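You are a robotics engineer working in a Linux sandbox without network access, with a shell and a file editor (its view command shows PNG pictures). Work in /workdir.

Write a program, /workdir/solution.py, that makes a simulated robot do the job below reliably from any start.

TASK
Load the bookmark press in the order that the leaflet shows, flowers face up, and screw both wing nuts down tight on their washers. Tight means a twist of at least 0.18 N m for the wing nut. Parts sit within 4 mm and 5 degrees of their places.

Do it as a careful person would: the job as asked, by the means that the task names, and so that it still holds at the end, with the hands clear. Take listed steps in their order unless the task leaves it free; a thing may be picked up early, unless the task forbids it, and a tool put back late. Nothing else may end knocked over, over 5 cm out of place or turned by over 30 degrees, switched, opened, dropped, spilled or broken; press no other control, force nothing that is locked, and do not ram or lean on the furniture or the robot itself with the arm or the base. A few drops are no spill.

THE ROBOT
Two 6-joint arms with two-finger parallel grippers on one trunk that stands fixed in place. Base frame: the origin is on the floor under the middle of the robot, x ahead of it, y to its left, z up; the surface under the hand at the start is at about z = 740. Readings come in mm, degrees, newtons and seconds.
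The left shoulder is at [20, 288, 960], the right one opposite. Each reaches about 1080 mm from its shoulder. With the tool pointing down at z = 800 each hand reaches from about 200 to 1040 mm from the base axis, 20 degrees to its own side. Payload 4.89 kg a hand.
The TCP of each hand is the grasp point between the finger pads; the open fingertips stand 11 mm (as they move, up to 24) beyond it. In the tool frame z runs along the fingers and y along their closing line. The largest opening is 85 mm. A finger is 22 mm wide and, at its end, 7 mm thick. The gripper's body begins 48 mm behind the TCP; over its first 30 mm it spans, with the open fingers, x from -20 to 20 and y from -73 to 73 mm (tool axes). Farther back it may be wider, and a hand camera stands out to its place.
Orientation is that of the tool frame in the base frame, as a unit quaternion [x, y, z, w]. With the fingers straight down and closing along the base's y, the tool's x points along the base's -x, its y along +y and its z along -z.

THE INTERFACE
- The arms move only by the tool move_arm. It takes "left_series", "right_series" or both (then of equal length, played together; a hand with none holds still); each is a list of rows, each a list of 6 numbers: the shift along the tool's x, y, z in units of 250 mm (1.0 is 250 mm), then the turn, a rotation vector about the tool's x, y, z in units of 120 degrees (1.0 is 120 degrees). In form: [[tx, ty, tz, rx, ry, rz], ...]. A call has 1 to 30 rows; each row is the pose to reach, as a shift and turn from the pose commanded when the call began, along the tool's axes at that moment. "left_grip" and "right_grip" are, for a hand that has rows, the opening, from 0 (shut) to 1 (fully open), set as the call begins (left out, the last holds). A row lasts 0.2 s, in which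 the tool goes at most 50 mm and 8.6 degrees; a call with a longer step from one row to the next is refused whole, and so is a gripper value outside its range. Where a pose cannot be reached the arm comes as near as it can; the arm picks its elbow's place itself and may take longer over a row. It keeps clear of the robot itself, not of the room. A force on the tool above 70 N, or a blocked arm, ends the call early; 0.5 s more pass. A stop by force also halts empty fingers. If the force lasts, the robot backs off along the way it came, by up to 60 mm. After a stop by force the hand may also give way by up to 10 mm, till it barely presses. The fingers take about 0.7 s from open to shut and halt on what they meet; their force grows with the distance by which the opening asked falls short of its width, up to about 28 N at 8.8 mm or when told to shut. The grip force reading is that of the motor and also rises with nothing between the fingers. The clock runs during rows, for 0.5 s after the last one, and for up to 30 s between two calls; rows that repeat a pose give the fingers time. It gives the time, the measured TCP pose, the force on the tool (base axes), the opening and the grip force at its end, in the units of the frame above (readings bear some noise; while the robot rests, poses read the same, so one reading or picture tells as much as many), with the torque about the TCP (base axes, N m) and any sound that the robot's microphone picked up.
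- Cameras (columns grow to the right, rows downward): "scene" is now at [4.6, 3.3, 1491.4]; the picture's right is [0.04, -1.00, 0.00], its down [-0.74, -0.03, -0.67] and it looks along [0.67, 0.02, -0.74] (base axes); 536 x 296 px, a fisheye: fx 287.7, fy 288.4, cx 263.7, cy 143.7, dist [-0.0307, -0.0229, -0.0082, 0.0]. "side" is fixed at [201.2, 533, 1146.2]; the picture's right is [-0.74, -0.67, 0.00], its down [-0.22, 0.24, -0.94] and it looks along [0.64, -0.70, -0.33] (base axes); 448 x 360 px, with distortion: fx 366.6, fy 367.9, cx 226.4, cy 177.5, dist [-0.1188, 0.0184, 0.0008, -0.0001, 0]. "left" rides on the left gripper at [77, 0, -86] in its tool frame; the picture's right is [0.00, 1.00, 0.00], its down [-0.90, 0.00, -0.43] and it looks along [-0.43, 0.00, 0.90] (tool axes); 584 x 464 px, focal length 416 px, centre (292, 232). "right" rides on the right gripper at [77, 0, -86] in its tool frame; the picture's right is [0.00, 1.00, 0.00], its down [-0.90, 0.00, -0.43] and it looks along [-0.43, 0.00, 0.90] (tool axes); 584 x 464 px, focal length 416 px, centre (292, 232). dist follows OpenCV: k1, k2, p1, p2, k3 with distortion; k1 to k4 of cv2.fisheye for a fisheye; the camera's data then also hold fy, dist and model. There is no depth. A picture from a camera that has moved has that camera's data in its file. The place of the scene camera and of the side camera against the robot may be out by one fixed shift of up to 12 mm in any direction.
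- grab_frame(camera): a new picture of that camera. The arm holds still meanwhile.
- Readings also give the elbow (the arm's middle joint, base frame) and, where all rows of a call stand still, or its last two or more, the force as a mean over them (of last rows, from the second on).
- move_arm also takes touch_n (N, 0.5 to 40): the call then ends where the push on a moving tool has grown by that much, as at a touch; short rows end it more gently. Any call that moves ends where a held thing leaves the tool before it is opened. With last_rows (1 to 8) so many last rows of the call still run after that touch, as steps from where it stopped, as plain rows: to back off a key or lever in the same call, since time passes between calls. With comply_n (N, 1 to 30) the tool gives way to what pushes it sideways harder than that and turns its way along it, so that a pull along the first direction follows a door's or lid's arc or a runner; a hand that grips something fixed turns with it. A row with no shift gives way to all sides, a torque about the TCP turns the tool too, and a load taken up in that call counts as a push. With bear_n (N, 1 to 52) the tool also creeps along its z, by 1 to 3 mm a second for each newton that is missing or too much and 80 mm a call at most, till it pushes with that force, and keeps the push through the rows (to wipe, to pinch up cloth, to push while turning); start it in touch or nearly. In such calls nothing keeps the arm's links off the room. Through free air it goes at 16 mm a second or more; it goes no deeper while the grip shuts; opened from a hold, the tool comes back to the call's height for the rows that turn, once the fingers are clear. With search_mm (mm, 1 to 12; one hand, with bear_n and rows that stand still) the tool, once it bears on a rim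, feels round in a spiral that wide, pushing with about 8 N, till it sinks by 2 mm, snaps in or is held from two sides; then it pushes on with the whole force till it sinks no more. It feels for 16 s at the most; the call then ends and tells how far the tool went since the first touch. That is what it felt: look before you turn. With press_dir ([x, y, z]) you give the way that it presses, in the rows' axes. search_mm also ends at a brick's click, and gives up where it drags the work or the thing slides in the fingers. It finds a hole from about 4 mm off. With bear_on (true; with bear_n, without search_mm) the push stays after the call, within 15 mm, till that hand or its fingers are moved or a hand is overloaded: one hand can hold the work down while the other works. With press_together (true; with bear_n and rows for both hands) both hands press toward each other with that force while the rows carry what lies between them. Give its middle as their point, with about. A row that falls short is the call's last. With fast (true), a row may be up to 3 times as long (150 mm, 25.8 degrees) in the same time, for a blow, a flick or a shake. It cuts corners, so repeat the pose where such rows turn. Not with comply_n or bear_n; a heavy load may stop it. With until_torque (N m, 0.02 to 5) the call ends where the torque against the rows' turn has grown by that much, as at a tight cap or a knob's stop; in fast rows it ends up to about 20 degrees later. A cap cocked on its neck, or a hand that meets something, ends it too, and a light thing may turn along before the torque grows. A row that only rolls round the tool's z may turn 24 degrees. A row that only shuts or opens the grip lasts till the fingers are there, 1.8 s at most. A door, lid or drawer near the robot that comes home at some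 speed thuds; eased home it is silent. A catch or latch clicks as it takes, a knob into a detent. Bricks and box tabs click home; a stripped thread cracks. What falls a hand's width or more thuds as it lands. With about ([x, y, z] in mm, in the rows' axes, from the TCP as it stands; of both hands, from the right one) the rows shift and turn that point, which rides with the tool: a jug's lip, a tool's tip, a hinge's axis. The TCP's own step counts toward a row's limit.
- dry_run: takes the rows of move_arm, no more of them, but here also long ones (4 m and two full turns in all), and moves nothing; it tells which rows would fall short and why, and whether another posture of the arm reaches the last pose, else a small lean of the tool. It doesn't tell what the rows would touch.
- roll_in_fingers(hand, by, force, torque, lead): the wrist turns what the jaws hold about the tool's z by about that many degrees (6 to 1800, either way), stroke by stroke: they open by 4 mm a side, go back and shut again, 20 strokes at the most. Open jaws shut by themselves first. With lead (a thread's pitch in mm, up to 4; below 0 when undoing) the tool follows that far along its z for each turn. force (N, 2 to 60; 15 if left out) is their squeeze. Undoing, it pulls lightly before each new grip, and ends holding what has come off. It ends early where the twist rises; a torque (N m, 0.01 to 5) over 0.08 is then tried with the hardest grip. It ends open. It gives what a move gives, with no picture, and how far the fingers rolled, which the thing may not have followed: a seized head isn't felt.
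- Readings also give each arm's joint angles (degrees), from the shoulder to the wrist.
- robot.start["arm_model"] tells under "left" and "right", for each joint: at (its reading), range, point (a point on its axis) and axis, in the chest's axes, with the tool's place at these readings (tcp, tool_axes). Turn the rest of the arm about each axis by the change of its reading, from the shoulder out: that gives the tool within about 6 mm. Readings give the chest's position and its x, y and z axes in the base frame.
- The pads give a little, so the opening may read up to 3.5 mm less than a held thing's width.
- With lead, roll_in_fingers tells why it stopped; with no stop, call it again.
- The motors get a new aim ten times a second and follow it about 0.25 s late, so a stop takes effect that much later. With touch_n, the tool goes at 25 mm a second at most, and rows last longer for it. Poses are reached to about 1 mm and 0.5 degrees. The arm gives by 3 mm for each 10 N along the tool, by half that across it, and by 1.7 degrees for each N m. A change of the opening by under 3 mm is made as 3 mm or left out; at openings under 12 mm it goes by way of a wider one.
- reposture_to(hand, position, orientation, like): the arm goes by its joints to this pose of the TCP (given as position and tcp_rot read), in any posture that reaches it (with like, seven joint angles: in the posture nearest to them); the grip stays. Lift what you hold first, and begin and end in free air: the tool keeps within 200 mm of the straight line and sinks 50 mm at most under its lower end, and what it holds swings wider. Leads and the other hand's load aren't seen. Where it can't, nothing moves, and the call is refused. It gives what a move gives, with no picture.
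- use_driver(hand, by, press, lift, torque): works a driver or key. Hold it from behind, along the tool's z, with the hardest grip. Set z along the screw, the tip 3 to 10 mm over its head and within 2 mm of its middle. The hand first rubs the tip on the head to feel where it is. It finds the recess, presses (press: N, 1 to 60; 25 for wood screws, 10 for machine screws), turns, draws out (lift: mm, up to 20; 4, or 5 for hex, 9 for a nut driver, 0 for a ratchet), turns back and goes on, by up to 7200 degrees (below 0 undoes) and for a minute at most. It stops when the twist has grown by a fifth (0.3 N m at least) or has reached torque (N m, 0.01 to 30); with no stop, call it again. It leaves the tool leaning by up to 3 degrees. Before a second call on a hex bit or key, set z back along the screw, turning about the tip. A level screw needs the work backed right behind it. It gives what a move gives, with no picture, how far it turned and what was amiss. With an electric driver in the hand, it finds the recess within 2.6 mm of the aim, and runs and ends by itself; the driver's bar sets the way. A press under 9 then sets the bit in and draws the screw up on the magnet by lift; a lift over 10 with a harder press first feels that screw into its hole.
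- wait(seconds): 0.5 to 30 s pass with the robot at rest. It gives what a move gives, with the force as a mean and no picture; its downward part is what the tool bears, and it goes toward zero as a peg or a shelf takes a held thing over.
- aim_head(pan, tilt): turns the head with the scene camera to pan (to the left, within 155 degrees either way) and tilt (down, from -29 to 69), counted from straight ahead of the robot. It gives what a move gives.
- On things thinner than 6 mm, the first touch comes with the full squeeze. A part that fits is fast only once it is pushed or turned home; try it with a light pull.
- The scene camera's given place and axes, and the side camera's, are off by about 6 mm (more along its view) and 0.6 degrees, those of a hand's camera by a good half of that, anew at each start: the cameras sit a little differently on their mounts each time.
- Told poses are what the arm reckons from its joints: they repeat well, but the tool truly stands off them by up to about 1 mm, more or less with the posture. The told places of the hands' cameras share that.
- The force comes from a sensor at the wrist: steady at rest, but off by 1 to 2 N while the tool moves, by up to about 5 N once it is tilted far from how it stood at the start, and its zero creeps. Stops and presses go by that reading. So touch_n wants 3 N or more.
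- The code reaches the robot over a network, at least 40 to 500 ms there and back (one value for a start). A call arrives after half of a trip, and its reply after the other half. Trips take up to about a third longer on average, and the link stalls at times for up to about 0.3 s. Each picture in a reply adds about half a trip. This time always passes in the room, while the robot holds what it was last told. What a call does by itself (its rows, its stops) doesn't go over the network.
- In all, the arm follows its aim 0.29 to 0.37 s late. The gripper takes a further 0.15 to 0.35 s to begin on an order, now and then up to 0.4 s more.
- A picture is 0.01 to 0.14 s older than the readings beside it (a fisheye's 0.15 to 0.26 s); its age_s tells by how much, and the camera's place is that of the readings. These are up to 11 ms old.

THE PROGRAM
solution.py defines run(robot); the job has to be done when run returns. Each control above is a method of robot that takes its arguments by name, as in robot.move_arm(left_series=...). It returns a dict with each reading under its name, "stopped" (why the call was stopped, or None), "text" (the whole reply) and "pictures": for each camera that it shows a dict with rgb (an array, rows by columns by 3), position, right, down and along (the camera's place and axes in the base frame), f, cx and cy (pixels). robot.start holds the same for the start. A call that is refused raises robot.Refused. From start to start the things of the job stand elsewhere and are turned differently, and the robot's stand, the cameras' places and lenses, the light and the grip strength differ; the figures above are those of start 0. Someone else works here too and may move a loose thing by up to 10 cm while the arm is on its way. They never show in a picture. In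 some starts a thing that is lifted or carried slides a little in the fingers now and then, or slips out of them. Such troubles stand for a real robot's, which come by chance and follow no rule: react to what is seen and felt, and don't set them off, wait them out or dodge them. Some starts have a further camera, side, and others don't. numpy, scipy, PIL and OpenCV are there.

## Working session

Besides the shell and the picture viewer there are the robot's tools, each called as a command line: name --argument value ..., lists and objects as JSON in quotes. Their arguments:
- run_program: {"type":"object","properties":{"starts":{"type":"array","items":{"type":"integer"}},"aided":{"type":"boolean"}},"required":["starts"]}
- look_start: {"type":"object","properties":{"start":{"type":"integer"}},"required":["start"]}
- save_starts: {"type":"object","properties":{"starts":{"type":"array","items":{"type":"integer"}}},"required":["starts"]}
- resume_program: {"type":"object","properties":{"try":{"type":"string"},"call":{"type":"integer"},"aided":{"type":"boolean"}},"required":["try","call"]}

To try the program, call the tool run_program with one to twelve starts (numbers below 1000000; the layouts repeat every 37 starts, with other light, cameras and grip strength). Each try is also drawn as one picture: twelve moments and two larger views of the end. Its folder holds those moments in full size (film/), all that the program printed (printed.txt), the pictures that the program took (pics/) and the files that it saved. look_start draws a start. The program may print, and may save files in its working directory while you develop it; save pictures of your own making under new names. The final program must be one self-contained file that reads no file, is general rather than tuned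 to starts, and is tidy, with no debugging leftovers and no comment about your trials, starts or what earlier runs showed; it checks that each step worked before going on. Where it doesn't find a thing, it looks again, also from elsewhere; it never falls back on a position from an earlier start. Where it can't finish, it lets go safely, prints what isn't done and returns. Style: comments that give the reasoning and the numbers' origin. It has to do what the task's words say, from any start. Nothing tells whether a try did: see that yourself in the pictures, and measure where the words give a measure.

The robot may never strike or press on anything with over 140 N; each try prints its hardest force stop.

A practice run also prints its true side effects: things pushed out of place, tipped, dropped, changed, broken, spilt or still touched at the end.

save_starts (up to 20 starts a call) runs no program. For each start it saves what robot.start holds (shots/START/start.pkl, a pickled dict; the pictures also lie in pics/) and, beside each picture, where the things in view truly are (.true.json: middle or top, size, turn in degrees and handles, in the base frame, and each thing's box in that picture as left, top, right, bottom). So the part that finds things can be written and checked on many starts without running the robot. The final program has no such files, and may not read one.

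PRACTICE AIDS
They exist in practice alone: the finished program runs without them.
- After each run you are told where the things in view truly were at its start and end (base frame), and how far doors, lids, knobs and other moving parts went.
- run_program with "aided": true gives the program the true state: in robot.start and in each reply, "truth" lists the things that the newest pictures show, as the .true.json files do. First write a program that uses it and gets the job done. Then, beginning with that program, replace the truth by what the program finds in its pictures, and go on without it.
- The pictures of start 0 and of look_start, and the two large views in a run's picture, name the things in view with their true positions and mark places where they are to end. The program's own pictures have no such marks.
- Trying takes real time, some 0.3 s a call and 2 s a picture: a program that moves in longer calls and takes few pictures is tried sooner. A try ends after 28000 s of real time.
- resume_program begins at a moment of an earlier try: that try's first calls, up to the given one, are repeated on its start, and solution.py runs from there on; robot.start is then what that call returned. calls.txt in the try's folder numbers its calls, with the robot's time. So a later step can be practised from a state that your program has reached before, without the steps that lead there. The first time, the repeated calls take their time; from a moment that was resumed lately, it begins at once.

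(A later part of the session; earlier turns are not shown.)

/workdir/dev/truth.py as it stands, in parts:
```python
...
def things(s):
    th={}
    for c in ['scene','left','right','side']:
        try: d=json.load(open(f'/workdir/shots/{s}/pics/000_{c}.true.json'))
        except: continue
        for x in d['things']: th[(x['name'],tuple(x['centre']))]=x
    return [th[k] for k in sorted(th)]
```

```bash
cd /workdir && cat src/e_job.py; cat dev/mk.sh dev/rec.py
```

```text
# ---------------------------------------------------------------------------------------------
# The job
# ---------------------------------------------------------------------------------------------
SMALL = ("washer", "nut")
GRIP_WIDTH = {**{kind: WIDTH for kind in SIZE}, "washer": 22.0, "nut": 15.5}


def tool_yaws(yaw):
    """The one or two tool yaws along this line that the last joints reach, the smaller first."""
    yaws = half_turn(yaw) + np.array([0, 180, -180])
    return yaws[np.abs(yaws) <= 140]


class Job:
    def __init__(self, robot):
        self.hands = [Hand(robot, "left"), Hand(robot, "right")]
        self.bench = Bench()
        self.press = self.bench.press

    def use(self, hand):
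        for other in self.hands:
            if other is not hand:
                other.park()
        return hand

    # -- getting to know the table ----------------------------------------------------------------
    def look_around(self, hand, yaw=0.0):
        """Four views of this hand's side of the table, from 380 mm: about a pixel a millimetre."""
        self.use(hand)
        ys = (150, -60) if hand.side == "left" else (-430, -170)
        views = []
        for x, y in ((720, ys[0]), (930, ys[0]), (930, ys[1]), (720, ys[1])):
            hand.travel(hand.viewpoint(np.array([x, y, hand.table]), 380, yaw), rest=2, opening=OPEN)
            views.append(hand.look())
        return views

    def touch_table(self, hand, views):
        """Feel the table's height with shut fingers, on the roomiest bare spot in easy reach."""
        self.bench.map_table(views)
        room = self.bench.room()
        reach = np.linalg.norm(self.bench.cells - hand.root[:2], axis=-1)
        spot = self.bench.cells[np.unravel_index((room * (reach < 880)).argmax(), room.shape)]
        pose = make_pose(spot, hand.table + tip_length(0))
        hand.travel(raised(pose, 15), opening=0)
        if not hand.feel(raised(pose, -15)):
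            raise Trouble("the table wasn't felt")
        hand.table = hand.position[2] - tip_length(0)
        hand.go(raised(pose, 60), rest=0)

    def calibrate(self, hand, views):
        """Find how the camera really sits on the hand, from six views of one blotter's flowers."""
        blotters = [thing for view in views for kind in BLOTTERS for thing in find_loose(view, kind)]
        blotter = min(blotters, key=lambda thing: np.linalg.norm(thing.xy - hand.root[:2]))
        blotter.place[2] = hand.table + REST_TOP
        across, views = half_turn(blotter.yaw + 90), []
        # Turns about the tool tell where the camera is, changes of height how it is tilted, and
        # level shifts how it is turned.
        for yaw, height, ahead, aside in ((0, 85, 20, 0), (0, 160, 20, 70), (0, 160, -70, -70),
                                          (-90, 85, 0, 0), (90, 85, 0, 0), (120, 120, 20, 0)):
            yaw += across
            xy = blotter.xy + ahead * unit(yaw) + aside * unit(yaw + 90)
            hand.travel(make_pose(xy, hand.table + height, yaw), rest=2, opening=OPEN)
            views.append(hand.look())
        error, misfit = fit_mount(views, blotter)
        print("cal", hand.side, hand.table, error, misfit)
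        if misfit > 0.5:
            raise Trouble("the camera's views don't agree")
        hand.mount_error = error

    def begin(self):
        views = []
        for hand in self.hands:
            first = self.look_around(hand)
            self.touch_table(hand, first)
            self.calibrate(hand, first)
            views += [view.anew() for view in first]
        if not self.bench.take_stock(views):
            raise Trouble("the press wasn't seen")

    # -- close looks ------------------------------------------------------------------------------
    def look_at(self, hand, thing, yaw):
        """Measure a loose part's place from nearby, just before it is touched."""
        distance, row = (200, 110) if thing.kind in SMALL else (230, 200)
        hand.travel(hand.viewpoint(np.array([*thing.xy, thing.top]), distance, yaw, row), rest=2)
        view = hand.look()
        found = [seen for seen in find_loose(view, thing.kind)
                 if np.linalg.norm(seen.xy - thing.xy) < 20]
        if not found:
            raise Trouble(f"the {thing.kind} isn't where it was")
        thing.place = found[0].place
        if thing.kind not in SMALL:
            supports = hand.table + np.array([0, REST_TOP, REST_TOP + 4])
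            thing.place[2] = supports[np.abs(supports - thing.z - 0.7).argmin()]

    def look_at_press(self, hand, yaw):
        self.use(hand)
        press = self.press
        hand.travel(hand.viewpoint(np.array([*press.xy, press.top]), 240, yaw, 200), rest=2,
                    opening=OPEN)
        view = hand.look()
        top = press.find_in(view)
        if top is None:
            raise Trouble("the press isn't where it was")
        press.seen_at(top, hand.table)
        print("press", press.layers[-1], top.place, top.top - press.top)
        return view

    # -- gripping ---------------------------------------------------------------------------------
    def grip_pose(self, hand, thing, yaw):
        """The pose and the opening for an upright grip of a part by its middle."""
        width = GRIP_WIDTH[thing.kind]
        if thing.kind in SMALL:
            tips = thing.z + 1.2
        elif thing.kind not in SHEETS:
            tips = thing.z + 4
        elif abs(thing.z - hand.table - REST_TOP) < 1:
            tips = hand.table + REST_BAR_TOP + 0.5
        else:
            tips = thing.z + 0.5
        return make_pose(thing.xy, tips + tip_length(width), yaw), width + 12

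    def pick(self, hand, thing, yaw):
        self.use(hand)
        self.look_at(hand, thing, yaw)
        if thing.kind != "washer":
            yaw += half_turn(thing.yaw - yaw)
        pose, opening = self.grip_pose(hand, thing, yaw)
        hand.travel(raised(pose, 22), opening=opening, rest=3)
        hand.feel(pose, step=4)
        hand.settle(pose, 0.5)
        gap = hand.grip(0)
        print("pick", thing.kind, thing.place, "miss", hand.pose - pose, "gap", gap, hand.force)
        if not -4 < gap - GRIP_WIDTH[thing.kind] < 2.5:
            raise Trouble(f"the {thing.kind} wasn't gripped")
        # The pads have centred it and turned it into line.
        thing.place[:2] -= unit(yaw + 90) * (unit(yaw + 90) @ (thing.xy - hand.position[:2]))
        thing.place[5] = hand.pose[3]
        hand.take(thing)
        self.bench.loose.remove(thing)
        hand.go(raised(pose, 20), step=10, rest=0)

    def check_hold(self, hand, view):
        """Measure how the held part lies in the fingers."""
        thing = hand.load()
        if thing.kind == "washer":
            place, seen, found = fit_outline(view, washer_outline, thing.place, (0, 1, 2), (6, 3, 2))
        elif thing.kind == "nut":
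            place, seen, found = fit_outline(view, nut_outline, thing.place, (0, 1, 2, 5), (4, 3, 2))
        else:
            place, seen, found = fit_outline(view, slab_outline(thing.kind, True),
                                             thing.place, (0, 1, 2, 4, 5), (8, 4, 2))
        print("hold", thing.kind, hand.axes.T @ (place - thing.place)[:3], (place - thing.place)[3:], seen, found)
        return place

    def load_layer(self, hand, thing):
        press = self.press
        yaw = tool_yaws(thing.yaw)[0]
        at = min(tool_yaws(press.yaw), key=lambda other: abs(other - yaw))
        self.look_at_press(hand, at)
        at += half_turn(press.yaw - at)
        self.pick(hand, thing, yaw)
        stud_top = hand.table + STUD_TOP
        pose = hand.pose_for(press.xy, stud_top + 5, at)
        hand.travel(pose)
        hand.settle(pose)
        self.check_hold(hand, hand.look("hover"))
        touched = hand.feel(hand.pose_for(press.xy, stud_top - 8, at))
        print("in", touched, hand.pose - pose, hand.force, hand.torque)
        touched = hand.feel(hand.pose_for(press.xy, press.top + (3.5 if thing.kind in SHEETS else 0), at), step=5)
        print("down", touched, hand.pose - pose, hand.force, hand.torque)
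        hand.look("down")
        hand.grip(WIDTH + 14)
        hand.held = None
        press.layers.append(thing.kind)
        hand.travel(hand.aim)
#!/bin/bash
# mk.sh exp.py [state.pkl] -> solution.py for development
cd /workdir; cat src/*.py dev/rec.py > solution.py
if [ -n "$2" ]; then python - "$2" >> solution.py <<'P'
import sys,base64,zlib
print("import base64,zlib\nSTATE=_pk.loads(zlib.decompress(base64.b64decode(%r)))"%base64.b64encode(zlib.compress(open(sys.argv[1],'rb').read())))
P
fi
cat $1 >> solution.py; python -c "import ast;ast.parse(open('/workdir/solution.py').read())"


# ---- development only: record every view ----
import pickle as _pk, inspect, traceback
REC=[]
np.set_printoptions(precision=2,suppress=True,linewidth=200)
def _look(self,name=''):
    g=self.robot.grab_frame(camera=self.side); v=View(self,g['pictures'][self.side])
    REC.append(dict(name=name or inspect.stack()[1].function,side=self.side,tcp=self.position.copy(),gap=self.gap,table=self.table,mount=self.mount_error.copy(),colour=self.table_colour,pic=g['pictures'][self.side],truth=g.get('truth'),
       load=(self.held,self.load().place) if self.held else None, press=(JOB[0].press.place.copy(),list(JOB[0].press.layers)) if JOB else None))
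    return v
Hand.look=_look
JOB=[]
_ji=Job.__init__
def _init(self,robot): _ji(self,robot); JOB[:]=[self]
Job.__init__=_init
def save_rec(): _pk.dump(REC,open('rec.pkl','wb'))
def state(job):
    return dict(hands=[{k:getattr(h,k) for k in('table','mount_error','table_colour','held','hold','parked','aim')} for h in job.hands],
        loose=[(t.kind,t.place.copy(),t.quality) for t in job.bench.loose],bare=job.bench.bare.copy(),press=(job.press.place.copy(),list(job.press.layers),{k:list(v) for k,v in job.press.fittings.items()}))
def checkpoint(job,name):
    r=job.hands[0].robot.wait(seconds=0.5); print('CHECKPOINT',name,r['time_s']); _pk.dump(state(job),open(f'state_{name}.pkl','wb'))
def restore(robot,st):
    job=Job(robot)
    for h,d in zip(job.hands,st['hands']):
        h.__dict__.update(d)
        if np.abs(h.aim-h.pose).max()>2: h.aim=h.pose.copy()
    job.bench.loose=[Thing(*t) for t in st['loose']]; job.bench.bare=st['bare']; job.press.place,job.press.layers,job.press.fittings=st['press']
    return job
class Logged:
    def __init__(s,robot): s.r=robot; s.start=robot.start; s.Refused=robot.Refused; s.f=open('log.txt','w'); s.n=0
    def __getattr__(s,name):
        def call(**k):
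            s.n+=1
            a={key:(f'{len(v)} rows to {np.round(np.array(v[-1])*[250,250,250,120,120,120],1).tolist()}' if key.endswith('series') else v) for key,v in k.items()}
            where=[f.function for f in inspect.stack()[1:7] if f.function not in('_call','move','go','_look','run','<module>')]
            s.f.write(f'#{s.n} {"<".join(where[:3])} {name} {a}\n')
            r=getattr(s.r,name)(**k); s.last=r
            if name!='grab_frame':
                side='left' if 'left_series' in k else 'right'
                notes=[l for l in r['text'].split('\n') if not l.startswith(('left_','right_','time_s','chest','head'))]
                s.f.write(f"   t={r['time_s']} p={pose_of(r[side+'_position'],Rotation.from_quat(r[side+'_tcp_rot']).as_matrix()).round(1)} F={r[side+'_ft_force']} T={r[side+'_torque']} gap={r[side+'_finger_gap']} {notes}\n")
            s.f.flush(); return r
        return call
```

```bash
cd /workdir && cat dev/e1.py dev/e2.py dev/e3.py dev/data.py dev/truth.py dev/t4.py; tail -70 runs/014_start6/log.txt | cut -c1-260
```

```text
def run(robot):
    job=Job(robot); L,R=job.hands
    try:
        job.begin(); checkpoint(job,'begun')
        print([(t.kind,t.xy) for t in job.bench.loose])
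        for n in range(6):
            c=[t for t in job.bench.all(*SHEETS) if R.spare_reach(make_pose(t.xy,870))>0]
            if c: job.load_layer(R,min(c,key=lambda t:np.linalg.norm(t.xy-R.root[:2])))
        for t in job.bench.all('board'):
            if R.spare_reach(make_pose(t.xy,870))>0: job.load_layer(R,t)
        job.look_at_press(R,tool_yaws(job.press.yaw)[0]); checkpoint(job,'stacked')
    except Exception: traceback.print_exc(file=__import__('sys').stdout)
    save_rec()
def over(job,hand,end,yaw):
    stud=job.press.stud(end); hand.hold=(hand.hold[0],hand.hold[1])
    pose=hand.pose_for(stud.xy,stud.top+5,yaw); p=pose.copy(); p[:2]+=73*unit(yaw)
    hand.travel(p,rest=2); v=hand.look('over'); job.check_hold(hand,v); xy=find_stud(v,stud,3)
    pose=hand.pose_for(xy,stud.top+2.5,yaw); hand.go(raised(pose,2.5)); hand.settle(pose,0.25); print('miss',hand.pose-pose); hand.look('above')
    return xy,stud.top
def run(robot):
    job=restore(robot,STATE); L,R=job.hands; P=job.press
    try:
        job.bench.loose=[t for t in job.bench.loose if t.kind!='washer']
        for end,t in []:
            job.pick(R,t,0.); xy,top=over(job,R,end,0.)
            print('touch',R.feel(R.pose_for(xy,top-8,0.)),R.load().z-top,R.force)
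            print('touch',R.feel(R.pose_for(xy,P.top+1,0.),step=4),R.load().z-P.top,R.force)
            R.grip(34); R.held=None; R.travel(R.aim)
        job.look_at_press(R,tool_yaws(P.yaw)[0]); checkpoint(job,'washers')
        t=job.bench.all('nut')[0]; job.pick(R,t,tool_yaws(t.yaw)[0]); xy,top=over(job,R,-1,90.)
        checkpoint(job,'nut')
        print('touch',R.feel(R.pose_for(xy,top-8,90.),step=1),R.load().z-top,R.force,R.torque); R.look('touch')
        for k in range(4):
            p=R.aim.copy(); p[3]-=55
            s=R.move(p,turn=8,bear_n=6); print(k,s,R.pose,R.load().z-top,R.force,R.torque,R.gap)
        R.look('turned')
        print('pull',R.feel(raised(R.aim,5),step=1,force=5),R.load().z-top,R.force,R.gap); R.look('pulled')
    except Exception: traceback.print_exc(file=__import__('sys').stdout)
    save_rec()
def roll(hand,angle,step,opening=None,dz=0,**stops):
    n=int(np.ceil(abs(angle)/step)); rows=[[0,0,0,0,0,angle*k/n/120] for k in range(1,n+1)]+[[0,0,0,0,0,angle/120]]
    call={hand.side+'_series':rows,**stops}
    r=hand.robot.move_arm(**call); hand.read(r); hand.aim=hand.pose.copy(); return r['stopped']
def run(robot):
    robot=Logged(robot)
    job=restore(robot,STATE); L,R=job.hands; P=job.press; top=R.table+81
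    try:
        R.aim=R.pose.copy(); xy=R.position[:2].copy(); z=R.position[2]+1.5
        R.grip(44); roll(R,-180,24); 
        away=unit(P.yaw); p=make_pose((0,0),0,heading(-away),-25*away); p[:3]=[*(P.xy+70*away),L.table+31]-axes_of(p)[:,2]*20
        print(L.spare_reach(p)); L.travel(raised(p,70),opening=80); print(L.feel(p,step=5),L.pose-p); print(L.grip(0),L.force)
        for k in range(14):
            p=make_pose(xy,z,R.pose[3]); R.go(p); R.grip(0); y0=R.pose[3]; g=R.gap
            s=roll(R,180,24 if k<8 else 8,until_torque=0.08)
            print(k,'%.1f %.1f z %.1f'%(y0,R.pose[3],R.load().z-top),R.force,R.torque,g,R.gap,s)
            if s: break
            z-=0.5; R.grip(44); roll(R,-180,24)
        checkpoint(job,'seated'); R.look('seated')
        for k in range(30):
            roll(R,3,3); r=robot.wait(seconds=0.5); R.read(r); print('%.1f'%R.pose[3],R.torque[2],R.gap,end='; ')
            if R.torque[2]>1.0: break
        R.look('more')
    except Exception: traceback.print_exc(file=__import__('sys').stdout)
    save_rec()
import sys,pickle,glob,json,types,numpy as np,cv2
np.set_printoptions(precision=2,suppress=True,linewidth=200)
S=types.ModuleType('S')
def load(parts=None):
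    for f in sorted(glob.glob('/workdir/src/*.py')):
        exec(compile(open(f).read(),f,'exec'),S.__dict__)
load()
KIND={'press base':'base','cover card':'card','top board':'board','thick washer':'washer','wing nut':'nut','white blotter':'white','pink blotter':'pink','blue blotter':'blue','green blotter':'green'}
class FH:
    def __init__(s,side,tcp,gap,table=740.,mount=None,colour=None):
        s.side=side; s.position=np.array(tcp,float); s.gap=gap; s.table=table; s.mount_error=np.zeros(6) if mount is None else mount; s.table_colour=colour
        s.root=np.array([60,420 if side=='left' else -420,960.])
def view(r):
    v=S.View(FH(r['side'],r['tcp'],r['gap'],r['table'],r['mount'],r.get('colour')),r['pic']); v.name=r['name']; v.truth=r.get('truth'); v.rec=r; return v
def rec(run): return [view(r) for r in pickle.load(open(glob.glob(f'/workdir/runs/{run}/rec.pkl')[0],'rb'))]
def alltruth(vs):
    T={(t['name'],tuple(t['centre'])):t for v in vs for t in (v.truth or []) if 'yaw' in t}
    return [(KIND[t['name']],np.array(t['centre']),t['yaw']) for t in T.values() if t['name'] in KIND]
def startviews(s):
    from truth import things
    st=pickle.load(open(f'/workdir/shots/{s}/start.pkl','rb')); out=[]
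    for side in('left','right'):
        v=S.View(FH(side,st[side+'_position'],85),st['pictures'][side]); v.name='start'; v.truth=things(s); out.append(v)
    return out
RUNS=['007_start3','007_start4','008_start1','008_start5','008_start8','008_start16','008_start21','008_start34']
def show(ims,cols,scale=1,out='/workdir/tmp/m.png'):
    from mont import mont
    mont([np.ascontiguousarray(i[...,::-1]) if i.ndim==3 else cv2.cvtColor(i,cv2.COLOR_GRAY2BGR) for i in ims],out,cols,scale)
def rec(run):
    out=[];col={}
    for r in pickle.load(open(f'/workdir/runs/{run}/rec.pkl','rb')):
        if r.get('colour') is None: r['colour']=col.get(r['side'])
        v=view(r); col[r['side']]=v.hand.table_colour; out.append(v)
    return out
def crec(run):
    M=pickle.load(open('/workdir/dev/mounts.pkl','rb')); return [view(dict(v.rec,mount=M[run,v.hand.side])) for v in rec(run)]
def ortho(v,c,yaw,z,hx,hy,p=0.2):
    g=S.grid((-hx,-hy),(hx+.01,hy+.01),p)@np.array([S.unit(yaw),S.unit(yaw+90)])+c[:2]
    return S.read_at(v.rgb,v.project(S.at_height(g,z)),cv2.INTER_CUBIC)
PAL=np.array([[90,90,90],[40,40,40],[80,30,0],[255,255,255],[255,130,200],[60,120,255],[60,220,60],[170,100,40],[240,200,120],[140,50,20],[255,220,0],[0,255,255],[0,0,0]],np.uint8)
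import json,pickle,numpy as np
def things(s):
    th={}
    for c in ['scene','left','right','side']:
        try: d=json.load(open(f'/workdir/shots/{s}/pics/000_{c}.true.json'))
        except: continue
        for x in d['things']: th[(x['name'],tuple(x['centre']))]=x
    return [th[k] for k in sorted(th)]
from data import *
import time
groups=[(r,crec(r)) for r in RUNS[2:]]
err={};miss={};tot={};t0=time.time();nv=0
KINDS=[k for k in S.SIZE if k!='stud']
for g,vs in groups:
    T=alltruth(vs); col={}
    for i,v in enumerate(vs):
        if v.name in('leaflet',): continue
        nv+=1
        for k in KINDS:
            F=S.find_loose(v,k) if k!='base' else [f for f in S.find_slabs(v,k,740) if S.studs_show(v,f)]; Tk=[t for t in T if t[0]==k]; hit=set()
            for f in F:
                d=[np.linalg.norm(f.xy-t[1][:2]) for t in Tk]
                if not d or min(d)>4: print('FALSE',g,i,v.name,k,f.place,round(f.quality,2)); continue
                j=int(np.argmin(d)); hit.add(j); t=Tk[j]
                err.setdefault(k,[]).append([*(f.xy-t[1][:2]),f.z-(749 if k in S.SHEETS else 740),0 if k=='washer' else S.half_turn(f.yaw-t[2])])
            for j,t in enumerate(Tk):
                s=S.SIZE[k]; P=np.array([[*(t[1][:2]+a*s[0]/2*S.unit(t[2])+b*s[1]/2*S.unit(t[2]+90)),750] for a in(-1.1,0,1.1) for b in(-1.1,1.1)])
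                if v.sees(P).all() and np.linalg.norm(t[1]-v.position)<480:
                    tot[k]=tot.get(k,0)+1
                    if j not in hit: miss.setdefault(k,[]).append((g[4:],i,int(np.linalg.norm(t[1]-v.position))))
print((time.time()-t0)/nv)
for k in KINDS: e=np.array(err[k]); print(k,len(e),'mean',e.mean(0),'sd',e.std(0),'max',np.abs(e).max(0),'missed',len(miss.get(k,[])),'/',tot[k],miss.get(k,[])[:8])
for k in KINDS[:7]:
    a=np.array([[s[1],*s[2]] for s in S.STAT if s[0]==k]); print(k,np.percentile(a[:,0],[0,5,25,50,75,95,100]))
for r in('009_start6','009_start25','011_start6'):
    for v in rec(r):
        if v.name=='look_at_press':
            P=S.Press(); P.place,P.layers=v.rec['press']; t=P.find_in(v); print(P.layers[-1],None if t is None else round(t.top-v.table-(P.top-P.z),1),end='; ')
   t=711.7 p=[ 824.7 -164.2  834.6  -77.1    0.3   -0.1] F=[0.8, -0.5, -0.3] T=[0.05, 0.12, 0.07] gap=15.6 []
#65 roll<_run_code<_run_module_as_main move_arm {'right_series': '2 rows to [0.0, 0.0, 0.0, 0.0, 0.0, 3.0]'}
   t=712.9 p=[ 824.7 -164.2  834.6  -80.     0.2   -0.1] F=[-0.1, -0.4, -0.2] T=[0.04, 0.01, 0.07] gap=15.1 ["right joints allow a turn about the tool's z of: [80.0, -260.0]"]
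#66 _run_code<_run_module_as_main wait {'seconds': 0.5}
   t=713.9 p=[ 824.7 -164.2  834.6  -80.1    0.2   -0.1] F=[-0.1, 0.0, -0.2] T=[-0.01, 0.02, 0.06] gap=15.1 []
#67 roll<_run_code<_run_module_as_main move_arm {'right_series': '2 rows to [0.0, 0.0, 0.0, 0.0, 0.0, 3.0]'}
   t=715.3 p=[ 824.7 -164.2  834.6  -82.9    0.2   -0.1] F=[-0.2, -1.1, 0.2] T=[0.15, -0.02, 0.05] gap=15.1 ["right joints allow a turn about the tool's z of: [80.0, -260.0]"]
#68 _run_code<_run_module_as_main wait {'seconds': 0.5}
   t=716.4 p=[ 824.7 -164.2  834.6  -83.1    0.2   -0.1] F=[-0.2, -0.4, -0.1] T=[0.04, -0.01, 0.02] gap=15.1 []
#69 roll<_run_code<_run_module_as_main move_arm {'right_series': '2 rows to [0.0, 0.0, 0.0, 0.0, 0.0, 3.0]'}
   t=717.6 p=[ 824.7 -164.2  834.6  -86.1    0.2   -0.1] F=[-0.3, 0.0, -0.2] T=[0.0, -0.03, 0.03] gap=15.1 ["right joints allow a turn about the tool's z of: [80.0, -270.0]"]
#70 _run_code<_run_module_as_main wait {'seconds': 0.5}
   t=718.7 p=[ 824.7 -164.2  834.6  -86.1    0.2   -0.1] F=[-0.2, -0.3, -0.4] T=[0.05, -0.02, 0.02] gap=15.1 []
#71 roll<_run_code<_run_module_as_main move_arm {'right_series': '2 rows to [0.0, 0.0, 0.0, 0.0, 0.0, 3.0]'}
   t=719.9 p=[ 824.7 -164.2  834.6  -89.4    0.2   -0.1] F=[0.2, -0.1, 0.3] T=[0.01, 0.04, 0.0] gap=14.8 ["right joints allow a turn about the tool's z of: [70.0, -270.0]"]
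#72 _run_code<_run_module_as_main wait {'seconds': 0.5}
   t=721.0 p=[ 824.7 -164.2  834.6  -89.4    0.2   -0.1] F=[0.4, -0.6, 0.4] T=[0.06, 0.06, -0.01] gap=14.8 []
#73 roll<_run_code<_run_module_as_main move_arm {'right_series': '2 rows to [0.0, 0.0, 0.0, 0.0, 0.0, 3.0]'}
   t=722.2 p=[ 824.7 -164.2  834.6  -92.4    0.1   -0.1] F=[0.3, -0.2, -0.3] T=[0.03, 0.03, 0.03] gap=14.4 ["right joints allow a turn about the tool's z of: [70.0, -270.0]"]
#74 _run_code<_run_module_as_main wait {'seconds': 0.5}
   t=723.3 p=[ 824.7 -164.2  834.6  -92.4    0.1   -0.1] F=[0.6, -0.1, -0.5] T=[0.01, 0.08, 0.02] gap=14.4 []
#75 roll<_run_code<_run_module_as_main move_arm {'right_series': '2 rows to [0.0, 0.0, 0.0, 0.0, 0.0, 3.0]'}
   t=724.4 p=[ 824.6 -164.1  834.6  -94.9    0.2   -0. ] F=[0.1, -0.2, 0.0] T=[0.02, 0.01, 0.12] gap=14.4 ["right joints allow a turn about the tool's z of: [70.0, -280.0]"]
#76 _run_code<_run_module_as_main wait {'seconds': 0.5}
   t=725.5 p=[ 824.6 -164.1  834.6  -94.9    0.2   -0. ] F=[0.1, -0.4, -0.5] T=[0.06, 0.03, 0.11] gap=14.4 []
#77 roll<_run_code<_run_module_as_main move_arm {'right_series': '2 rows to [0.0, 0.0, 0.0, 0.0, 0.0, 3.0]'}
   t=726.7 p=[ 824.6 -164.1  834.6  -98.     0.1   -0.1] F=[-0.1, -0.8, -0.3] T=[0.12, -0.01, 0.13] gap=14.4 ["right joints allow a turn about the tool's z of: [60.0, -280.0]"]
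#78 _run_code<_run_module_as_main wait {'seconds': 0.5}
   t=727.8 p=[ 824.6 -164.1  834.6  -98.     0.1   -0.1] F=[0.1, -0.7, 0.0] T=[0.08, 0.05, 0.12] gap=14.4 []
#79 roll<_run_code<_run_module_as_main move_arm {'right_series': '2 rows to [0.0, 0.0, 0.0, 0.0, 0.0, 3.0]'}
   t=729.0 p=[ 824.5 -164.   834.3 -101.     0.2   -0. ] F=[0.5, -0.4, -0.7] T=[0.06, 0.08, 0.17] gap=14.4 ["right joints allow a turn about the tool's z of: [60.0, -280.0]"]
#80 _run_code<_run_module_as_main wait {'seconds': 0.5}
   t=730.0 p=[ 824.5 -164.   834.3 -101.     0.2   -0. ] F=[0.2, -0.3, -0.5] T=[0.06, 0.06, 0.12] gap=14.4 []
#81 roll<_run_code<_run_module_as_main move_arm {'right_series': '2 rows to [0.0, 0.0, 0.0, 0.0, 0.0, 3.0]'}
   t=731.2 p=[ 824.5 -163.9  834.3 -104.     0.2   -0. ] F=[0.4, -0.5, -0.5] T=[0.05, 0.06, 0.18] gap=14.4 ["right joints allow a turn about the tool's z of: [60.0, -280.0]"]
#82 _run_code<_run_module_as_main wait {'seconds': 0.5}
   t=732.3 p=[ 824.5 -163.9  834.3 -104.     0.2   -0. ] F=[0.0, -0.7, 0.1] T=[0.1, 0.02, 0.14] gap=14.4 []
#83 roll<_run_code<_run_module_as_main move_arm {'right_series': '2 rows to [0.0, 0.0, 0.0, 0.0, 0.0, 3.0]'}
   t=733.5 p=[ 824.4 -163.9  834.3 -106.8    0.1   -0.1] F=[0.0, 0.2, -0.1] T=[-0.03, 0.02, 0.21] gap=14.8 ["right joints allow a turn about the tool's z of: [50.0, -290.0]"]
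#84 _run_code<_run_module_as_main wait {'seconds': 0.5}
   t=734.6 p=[ 824.4 -163.9  834.3 -106.8    0.1   -0.1] F=[-0.1, 0.2, -0.2] T=[-0.03, 0.03, 0.17] gap=14.8 []
#85 roll<_run_code<_run_module_as_main move_arm {'right_series': '2 rows to [0.0, 0.0, 0.0, 0.0, 0.0, 3.0]'}
   t=735.7 p=[ 824.3 -163.9  834.3 -110.     0.2   -0. ] F=[0.0, -0.5, -0.4] T=[0.07, 0.04, 0.22] gap=14.8 ["right joints allow a turn about the tool's z of: [50.0, -290.0]"]
#86 _run_code<_run_module_as_main wait {'seconds': 0.5}
   t=736.8 p=[ 824.3 -163.9  834.3 -110.1    0.2   -0. ] F=[-0.3, -0.2, -0.1] T=[0.04, 0.01, 0.21] gap=14.8 []
#87 roll<_run_code<_run_module_as_main move_arm {'right_series': '2 rows to [0.0, 0.0, 0.0, 0.0, 0.0, 3.0]'}
   t=738.0 p=[ 824.3 -163.8  834.3 -112.7    0.2   -0. ] F=[0.0, -0.1, -0.2] T=[0.0, 0.04, 0.24] gap=14.8 ["right joints allow a turn about the tool's z of: [50.0, -290.0]"]
#88 _run_code<_run_module_as_main wait {'seconds': 0.5}
   t=739.1 p=[ 824.2 -163.8  834.3 -112.7    0.2   -0. ] F=[-0.1, -0.1, -0.2] T=[-0.01, 0.04, 0.23] gap=14.8 []
#89 roll<_run_code<_run_module_as_main move_arm {'right_series': '2 rows to [0.0, 0.0, 0.0, 0.0, 0.0, 3.0]'}
   t=740.3 p=[ 824.2 -163.8  834.3 -116.     0.2   -0. ] F=[0.0, -1.1, -0.2] T=[0.15, 0.04, 0.25] gap=14.8 ["right joints allow a turn about the tool's z of: [50.0, -300.0]"]
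#90 _run_code<_run_module_as_main wait {'seconds': 0.5}
   t=741.4 p=[ 824.2 -163.8  834.3 -116.     0.1   -0.1] F=[0.0, -0.8, -0.2] T=[0.09, 0.05, 0.2] gap=14.8 []
#91 roll<_run_code<_run_module_as_main move_arm {'right_series': '2 rows to [0.0, 0.0, 0.0, 0.0, 0.0, 3.0]'}
   t=742.5 p=[ 824.  -163.8  834.3 -118.6   -0.1   -0.1] F=[-0.8, 0.0, -0.5] T=[0.0, 0.0, 0.38] gap=14.8 ["right joints allow a turn about the tool's z of: [40.0, -300.0]"]
#92 _run_code<_run_module_as_main wait {'seconds': 0.5}
   t=743.6 p=[ 824.  -163.8  834.3 -118.6   -0.1   -0.1] F=[-1.5, -0.1, 0.0] T=[0.01, -0.06, 0.35] gap=14.8 []
#93 roll<_run_code<_run_module_as_main move_arm {'right_series': '2 rows to [0.0, 0.0, 0.0, 0.0, 0.0, 3.0]'}
   t=744.8 p=[ 824.1 -163.6  834.3 -121.1   -0.2   -0.1] F=[-2.9, -1.2, 1.1] T=[0.08, 0.02, 0.66] gap=15.1 ["right joints allow a turn about the tool's z of: [40.0, -300.0]"]
#94 _run_code<_run_module_as_main wait {'seconds': 0.5}
   t=745.9 p=[ 824.1 -163.6  834.3 -121.1   -0.2   -0.1] F=[-3.2, -0.9, 0.6] T=[0.06, -0.01, 0.65] gap=15.1 []
#95 roll<_run_code<_run_module_as_main move_arm {'right_series': '2 rows to [0.0, 0.0, 0.0, 0.0, 0.0, 3.0]'}
   t=747.1 p=[ 823.9 -163.9  834.5 -123.4    0.     0. ] F=[-5.2, -0.6, 1.1] T=[0.15, 0.14, 1.01] gap=16.3 ["right joints allow a turn about the tool's z of: [40.0, -310.0]"]
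#96 _run_code<_run_module_as_main wait {'seconds': 0.5}
   t=748.2 p=[ 823.9 -163.9  834.5 -123.4    0.     0. ] F=[-5.0, -0.6, 0.9] T=[0.14, 0.14, 0.99] gap=16.3 []
#97 roll<_run_code<_run_module_as_main move_arm {'right_series': '2 rows to [0.0, 0.0, 0.0, 0.0, 0.0, 3.0]'}
   t=749.4 p=[ 823.8 -163.8  834.3 -126.5    0.1    0.1] F=[-3.5, -1.1, 0.1] T=[-0.02, 0.21, 1.07] gap=17.6 ["right joints allow a turn about the tool's z of: [30.0, -310.0]"]
#98 _run_code<_run_module_as_main wait {'seconds': 0.5}
   t=750.5 p=[ 823.7 -163.8  834.3 -126.6    0.1    0.1] F=[-4.1, -1.5, 0.5] T=[0.04, 0.14, 1.06] gap=17.6 []
#99 _run_code<_run_module_as_main grab_frame {'camera': 'right'}
```

View /workdir/start0/pics/000_scene.png

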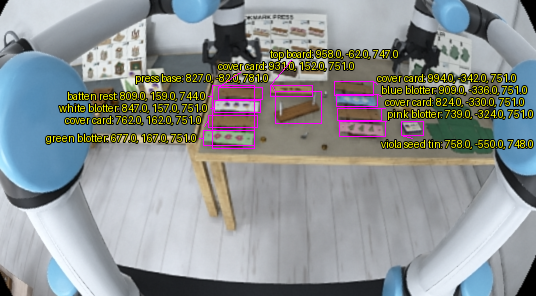

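```bash
cd /workdir && cat dev/tab.py; cd dev; python - <<'P'
from truth import *
import numpy as np
L=np.array([60,420]);R=np.array([60,-420])
for s in range(37):
    T=things(s)
    out=[]
    for t in T:
        n=t['name']; c=np.array(t['centre'])
        if n in('press base','top board','thick washer','wing nut'):
            out.append('%s(%d,%d%s)'%({'press base':'B','top board':'T','thick washer':'w','wing nut':'n'}[n],c[0],c[1],'' if n in('thick washer','wing nut') else ',%d'%t.get('yaw',0)))
    sh=[(t['name'][0],np.array(t['centre']),t.get('yaw')) for t in T if 'blotter' in t['name']]
    out+= ['%s(%d,%d,%d)'%(k.upper() if k!='b' else 'Bl',c[0],c[1],y) for k,c,y in sh if k in 'gp']
    print(s,' '.join(out))
print(set(t['name'] for s in range(37) for t in things(s)))
P
```

```text
import json,pickle,numpy as np
for s in range(37):
    th={}
    for c in ['scene','left','right','side']:
        try: d=json.load(open(f'shots/{s}/pics/000_{c}.true.json'))
        except: continue
        for x in d['things']: th[(x['name'],tuple(x['centre']))]=x
    st=pickle.load(open(f'shots/{s}/start.pkl','rb'))
    print('==',s,st['left_position'],st['right_position'],list(st['pictures']), st['chest position'],st['head pan, tilt'])
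    if s<6:
      for k in sorted(th): x=th[k]; print('   ',x['name'],x['centre'],x['size'],x['yaw'],x['tilt'])
    else:
      print('   ',[ (x['name'],x['centre'],x['size'],x['yaw']) for k,x in sorted(th.items()) if x['name'] in('press base',)], sorted(set(k[0] for k in th)-{'press base','cover card','top board','thick washer','wing nut','batten rest'}))
0 B(827,-82,-63) w(649,-171) w(677,44) T(958,-62,-91) n(695,-102) n(933,-206) G(677,167,-94) P(739,-324,-95)
1 B(801,-132,-83) w(710,-214) w(732,-85) T(946,-121,-92) n(653,-50) n(653,6) G(728,103,-90) P(694,-345,-110)
2 B(822,-124,-86) w(711,-245) w(734,-60) T(951,-151,-81) n(666,-158) n(747,-116) G(683,103,-95) P(684,-393,-93)
3 B(850,-207,-95) w(781,-286) w(788,-179) T(941,-184,-84) n(722,-149) n(995,-64) G(700,75,-92) P(702,-436,-87)
4 B(894,-89,-89) w(679,44) w(892,-210) T(1020,-128,-89) n(699,-12) n(795,-45) G(744,143,-84) P(713,-378,-81)
5 B(832,-97,-74) w(642,-115) w(753,-163) T(961,-114,-91) n(638,-50) n(713,-118) G(673,105,-91) P(671,-403,-89)
6 B(827,-91,88) w(675,-170) w(759,-221) T(913,-164,-85) n(690,-266) n(752,-74) G(685,114,-90) P(684,-412,-82)
7 B(864,-233,-93) w(684,-266) w(764,-145) T(954,-242,-92) n(666,-201) n(725,-345) G(684,9,-89) P(669,-482,-90)
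8 B(847,-143,-84) w(728,-76) w(765,-178) T(940,-144,-87) n(717,-201) n(759,-305) G(685,62,-93) P(662,-473,-86)
9 B(819,-96,-70) w(695,-11) w(720,-186) T(944,-126,-91) n(695,-112) n(770,-246) G(676,112,-91) P(672,-392,-99)
10 B(831,-109,-92) w(737,-127) w(831,-241) T(927,-127,-96) n(650,-198) n(710,-30) G(679,101,-90) P(740,-415,-79)
11 B(794,-158,-92) w(671,-33) w(833,-26) T(940,-107,-105) n(712,-215) n(769,-22) G(681,104,-89) P(668,-362,-103)
12 B(823,-89,-83) w(638,-120) w(973,68) T(954,-57,-94) n(713,-71) n(736,-142) G(661,143,-89) P(696,-312,-90)
13 B(807,-122,-66) w(698,-130) w(737,-264) T(936,-133,-81) n(638,-152) n(658,-86) G(673,105,-91) P(685,-404,-85)
14 B(786,-87,-44) w(652,-134) w(679,-263) T(911,-201,-89) n(661,-18) n(719,-205) G(660,104,-88) P(659,-386,-93)
15 B(852,-150,-90) w(689,-142) w(772,-23) T(977,-101,-96) n(726,-233) n(733,-155) G(687,124,-92) P(678,-356,-100)
16 B(789,-100,-88) w(680,-79) w(977,-114) T(902,-86,-94) n(678,-26) n(720,-226) G(675,163,-101) P(665,-352,-88)
17 B(840,-115,-93) w(685,-201) w(722,-60) T(964,-103,-91) n(741,-197) n(793,13) G(709,165,-98) P(724,-392,-76)
18 B(665,-60,-88) w(811,-140) w(929,48) T(892,-80,80) n(755,-135) n(758,-71) G(677,148,-91) P(666,-268,-95)
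19 B(769,-82,-3) w(638,4) w(731,-163) T(937,-155,-91) n(635,-177) n(764,-219) G(719,103,-96) P(669,-376,-88)
20 B(833,-122,-101) w(699,-206) w(759,-26) T(938,-210,-95) n(641,-36) n(727,-84) G(699,112,-90) P(714,-398,-93)
21 B(840,-94,-86) w(667,-106) w(805,26) T(921,-73,-86) n(761,-55) n(937,-189) G(673,149,-90) P(664,-296,-96)
22 B(849,-142,-81) w(699,-140) w(714,-69) T(960,-128,-101) n(706,-289) n(772,-201) G(665,67,-91) P(721,-420,-89)
23 B(835,-114,-109) w(852,-237) w(930,-244) T(948,-95,-91) n(722,-71) n(745,-143) G(669,119,-92) P(658,-372,-97)
24 B(825,-66,-92) w(698,-185) w(766,27) T(949,-124,-97) n(707,-2) n(726,-142) G(673,155,-91) P(689,-346,-89)
25 B(838,-199,-93) w(718,-167) w(734,-211) T(922,-190,-94) n(647,-184) n(731,-295) G(673,55,-91) P(676,-432,-96)
26 B(838,-72,-99) w(725,-4) w(726,-119) T(937,-63,-81) n(642,-16) n(671,-85) G(679,154,-89) P(658,-290,-94)
27 B(843,-104,101) w(667,-23) w(880,-246) T(947,-205,-93) n(705,-101) n(738,-193) G(685,121,-96) P(659,-399,-91)
28 B(833,-98,-89) w(640,-73) w(759,-155) T(914,-39,-87) n(609,132) n(687,-15) G(673,155,-91) P(666,-329,-93)
29 B(885,-78,-103) w(714,-164) w(766,-173) T(977,-97,-93) n(769,41) n(874,50) G(711,173,-93) P(721,-298,-100)
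30 B(804,-130,-97) w(643,-351) w(654,-96) T(893,-148,94) n(708,-54) n(731,-177) G(674,109,-91) P(773,-369,-95)
31 B(768,-170,-3) w(763,-60) w(806,-233) T(928,-192,-90) n(646,-103) n(714,-246) G(669,124,-92) P(719,-398,-90)
32 B(848,-149,-83) w(758,-50) w(777,-145) T(942,-131,-89) n(646,-65) n(758,-253) G(652,86,-91) P(668,-401,-96)
33 B(831,-112,-86) w(680,-23) w(918,-12) T(933,-130,-90) n(680,-182) n(721,-112) G(673,105,-91) P(663,-371,-81)
34 B(751,-80,8) w(640,-196) w(712,-9) T(938,-159,-111) n(754,-205) n(830,-239) G(688,110,-89) P(689,-342,-113)
35 B(854,-199,-100) w(924,-245) T(990,-185,-94) n(750,-187) n(759,-130) G(723,55,-91) P(718,-440,-88)
36 B(798,-190,-120) w(647,-172) w(669,-327) T(915,-224,-90) n(656,-236) n(684,-124) G(658,22,-91) P(668,-507,-79)
{'viola seed tin', 'press base', 'pink blotter', 'thick washer', 'green blotter', 'top board', 'white blotter', 'green mailer left inner wall', 'wing nut', 'blue blotter', 'cover card', 'batten rest'}
```

```bash
cd /workdir && ls runs/014_start6 runs/014_start6/pics runs/014_start6/film; cat runs/014_start6/printed.txt | cut -c1-1500; head -30 runs/014_start6/log.txt | cut -c1-250
```

```text
runs/014_start6:
calls.txt
film
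film.png
log.txt
pics
printed.txt
rec.pkl
solution.py
state_seated.pkl

runs/014_start6/film:
00_544s.png
01_575s.png
02_575s.png
03_607s.png
04_639s.png
05_639s.png
06_674s.png
07_674s.png
08_709s.png
09_747s.png
10_747s.png
11_751s.png

runs/014_start6/pics:
386_right.json
386_right.png
427_right.json
427_right.png
77.82431710447452
False [ 0.08 -0.42 -0.03  0.12  0.04 -0.24]
54.0 [1.04 0.46 1.2 ]
0 49.9 -129.9 z -7.2 [-0.3 -0.6 -0.2] [0.07 0.02 0.02] 15.6 15.6 None
1 50.2 -129.8 z -7.2 [ 1.3 -0.8 -0.2] [ 0.13 -0.07 -0.04] 15.6 15.6 None
2 50.1 -129.7 z -8.2 [-1.4 -1.  -0.2] [0.09 0.03 0.03] 15.6 15.6 None
3 50.1 -129.9 z -8.2 [ 0.2  2.  -0.4] [0.11 0.05 0.02] 15.6 15.6 None
4 50.2 -129.9 z -9.0 [-1.2 -3.6  0.5] [ 0.06 -0.11  0.02] 15.6 15.6 None
5 49.8 -129.9 z -10.0 [-0.4  0.  -0.2] [ 0.01 -0.02  0.03] 15.6 15.6 None
6 49.9 -129.9 z -10.2 [ 0.9 -0.6 -0.3] [0.04 0.01 0.02] 15.6 15.6 None
7 50.2 -129.8 z -10.2 [-0.7  0.1  0.3] [-0.01 -0.09  0.02] 15.6 15.6 None
8 50.1 -129.9 z -11.1 [0.7 0.1 0. ] [-0.01  0.05  0.01] 15.6 15.6 None
9 49.9 -129.9 z -11.6 [-0.4 -0.6  0. ] [ 0.06 -0.03  0.02] 15.6 15.6 None
10 50.3 -71.7 z -12.1 [ 0.   0.  -0.6] [ 0.   -0.05 -0.1 ] 15.6 15.6 stopped in row 17 (right hand): the torque grew by the amount asked; the commanded pose is now the measured one
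CHECKPOINT seated 706.9
-74.2 0.09 15.6; -77.1 0.07 15.6; -80.1 0.06 15.1; -83.1 0.02 15.1; -86.1 0.02 15.1; -89.4 -0.01 14.8; -92.4 0.02 14.4; -94.9 0.11 14.4; -98.0 0.12 14.4; -101.0 0.12 14.4; -104.0 0.14 14.4; -106.8 0.17 14.8; -110.1 0.21 14.8; -112.7 0.23 14.8; -116.0 0.2 14.8; -118.6 0.35 14.8; -121.1 0.65 15.1; -123.4 0.99 16.3; -126.6 1.06 17.6; 
#1 grip<_run_code<_run_module_as_main move_arm {'right_series': '6 rows to [0.0, 0.0, 0.0, 0.0, 0.0, 0.0]', 'right_grip': 0.5176470588235295}
   t=548.8 p=[ 824.5 -163.9  839.9 -129.8   -0.1   -0.2] F=[0.3, -0.6, -0.6] T=[0.1, 0.04, -0.01] gap=44.4 ["right joints allow a turn about the tool's z of: [30.0, -310.0]"]
#2 roll<_run_code<_run_module_as_main move_arm {'right_series': '9 rows to [0.0, 0.0, 0.0, 0.0, 0.0, -180.0]'}
   t=551.4 p=[ 824.5 -164.4  840.1   50.1    0.    -0.1] F=[0.2, -0.3, -0.7] T=[0.06, 0.01, 0.0] gap=44.4 ["right joints allow a turn about the tool's z of: [210.0, -130.0]"]
#3 travel move_arm {'left_series': '19 rows to [-290.6, -241.9, 161.4, 20.0, -19.3, 90.4]', 'left_grip': 0.9411764705882353}
   t=556.0 p=[830.5 -12.6 859.  -91.8  -0.8 -25.2] F=[1.2, 0.5, 0.9] T=[-0.04, 0.15, -0.03] gap=80.0 ["left joints allow a turn about the tool's z of: [90.0, -250.0]"]
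#4 feel<_run_code move_arm {'left_series': '17 rows to [29.8, 0.1, 63.4, 0.0, 0.1, 0.0]', 'touch_n': 3.5}
   t=560.2 p=[830.9 -12.5 788.7 -91.8  -0.8 -25.2] F=[1.2, 0.1, 1.2] T=[0.04, 0.15, -0.03] gap=80.0 ["left joints allow a turn about the tool's z of: [90.0, -250.0]"]
#5 grip<_run_code<_run_module_as_main move_arm {'left_series': '6 rows to [0.0, 0.0, 0.0, 0.0, 0.0, 0.0]', 'left_grip': 0.0}
   t=562.8 p=[830.8 -12.6 789.4 -91.9  -0.7 -25.1] F=[1.1, 0.7, 1.0] T=[-0.02, 0.12, -0.03] gap=54.0 ["left joints allow a turn about the tool's z of: [90.0, -250.0]"]
#6 _run_code move_arm {'right_series': '3 rows to [-0.4, 0.3, -0.1, -0.1, -0.0, 0.0]'}
   t=564.1 p=[ 824.5 -164.6  840.1   49.9    0.    -0.1] F=[-0.1, -0.3, -0.8] T=[0.04, -0.03, -0.01] gap=44.4 ["right joints allow a turn about the tool's z of: [210.0, -130.0]"]
#7 grip<_run_code<_run_module_as_main move_arm {'right_series': '6 rows to [0.0, 0.0, 0.0, 0.0, 0.0, 0.0]', 'right_grip': 0.0}
   t=566.7 p=[ 824.8 -163.9  840.1   49.9    0.    -0.1] F=[0.3, -1.3, -0.4] T=[0.08, -0.03, -0.02] gap=15.6 ["right joints allow a turn about the tool's z of: [210.0, -130.0]"]
#8 roll<_run_code<_run_module_as_main move_arm {'right_series': '9 rows to [0.0, 0.0, 0.0, 0.0, 0.0, 180.0]', 'until_torque': 0.08}
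   t=569.7 p=[ 824.4 -163.7  839.6 -129.9   -0.     0.1] F=[-0.3, -0.6, -0.2] T=[0.07, 0.02, 0.02] gap=15.6 ["right joints allow a turn about the tool's z of: [30.0, -310.0]"]
#9 grip<_run_code<_run_module_as_main move_arm {'right_series': '6 rows to [0.0, 0.0, 0.0, 0.0, 0.0, 0.0]', 'right_grip': 0.5176470588235295}
   t=572.3 p=[ 824.4 -163.7  839.6 -129.9   -0.     0.1] F=[-0.2, -0.7, 0.0] T=[0.09, -0.05, 0.0] gap=44.4 ["right joints allow a turn about the tool's z of: [30.0, -310.0]"]
#10 roll<_run_code<_run_module_as_main move_arm {'right_series': '9 rows to [0.0, 0.0, 0.0, 0.0, 0.0, -180.0]'}
   t=574.9 p=[ 824.3 -163.6  839.7   50.3    0.1    0. ] F=[-0.4, -0.7, -0.3] T=[0.1, -0.06, 0.0] gap=44.9 ["right joints allow a turn about the tool's z of: [210.0, -130.0]"]
#11 _run_code move_arm {'right_series': '3 rows to [0.1, -0.3, 0.0, -0.0, 0.1, -0.0]'}
   t=577.2 p=[ 824.3 -164.6  839.6   50.2    0.1    0. ] F=[-0.3, -0.2, 0.2] T=[0.02, -0.05, 0.0] gap=44.4 ["right joints allow a turn about the tool's z of: [210.0, -130.0]"]
#12 grip<_run_code<_run_module_as_main move_arm {'right_series': '6 rows to [0.0, 0.0, 0.0, 0.0, 0.0, 0.0]', 'right_grip': 0.0}
   t=580.8 p=[ 824.4 -164.9  839.6   50.2   -0.2   -0.1] F=[0.3, -2.7, -0.6] T=[0.11, 0.0, -0.02] gap=15.6 ["right joints allow a turn about the tool's z of: [210.0, -130.0]"]
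#13 roll<_run_code<_run_module_as_main move_arm {'right_series': '9 rows to [0.0, 0.0, 0.0, 0.0, 0.0, 180.0]', 'until_torque': 0.08}
   t=584.7 p=[ 824.2 -164.2  839.6 -129.8   -0.     0.1] F=[1.3, -0.8, -0.2] T=[0.13, -0.07, -0.04] gap=15.6 ["right joints allow a turn about the tool's z of: [30.0, -310.0]"]
#14 grip<_run_code<_run_module_as_main move_arm {'right_series': '6 rows to [0.0, 0.0, 0.0, 0.0, 0.0, 0.0]', 'right_grip': 0.5176470588235295}
   t=588.0 p=[ 824.2 -164.2  839.7 -129.8   -0.     0.1] F=[0.1, -0.8, -0.5] T=[0.11, 0.01, -0.01] gap=44.4 ["right joints allow a turn about the tool's z of: [30.0, -310.0]"]
#15 roll<_run_code<_run_module_as_main move_arm {'right_series': '9 rows to [0.0, 0.0, 0.0, 0.0, 0.0, -180.0]'}
   t=590.6 p=[ 824.1 -164.1  839.8   50.1   -0.1   -0.3] F=[0.5, -0.4, -0.4] T=[0.05, 0.05, -0.01] gap=44.4 ["right joints allow a turn about the tool's z of: [210.0, -130.0]"]
```

```bash
cd /workdir && python - <<'P'
import cv2,numpy as np
a=[cv2.imread(f'runs/014_start6/pics/{n}_right.png') for n in(386,427)]
f=[cv2.imread('runs/014_start6/film/09_747s.png'),cv2.imread('runs/014_start6/film/11_751s.png')]
print([x.shape for x in a+f])
top=np.hstack(a); f=[cv2.resize(x,(584,int(x.shape[0]*584/x.shape[1]))) for x in f]
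cv2.imwrite('tmp/m.png',np.vstack([top,np.hstack(f)]))
P
```

```text
[(464, 584, 3), (464, 584, 3), (400, 640, 3), (400, 640, 3)]
```

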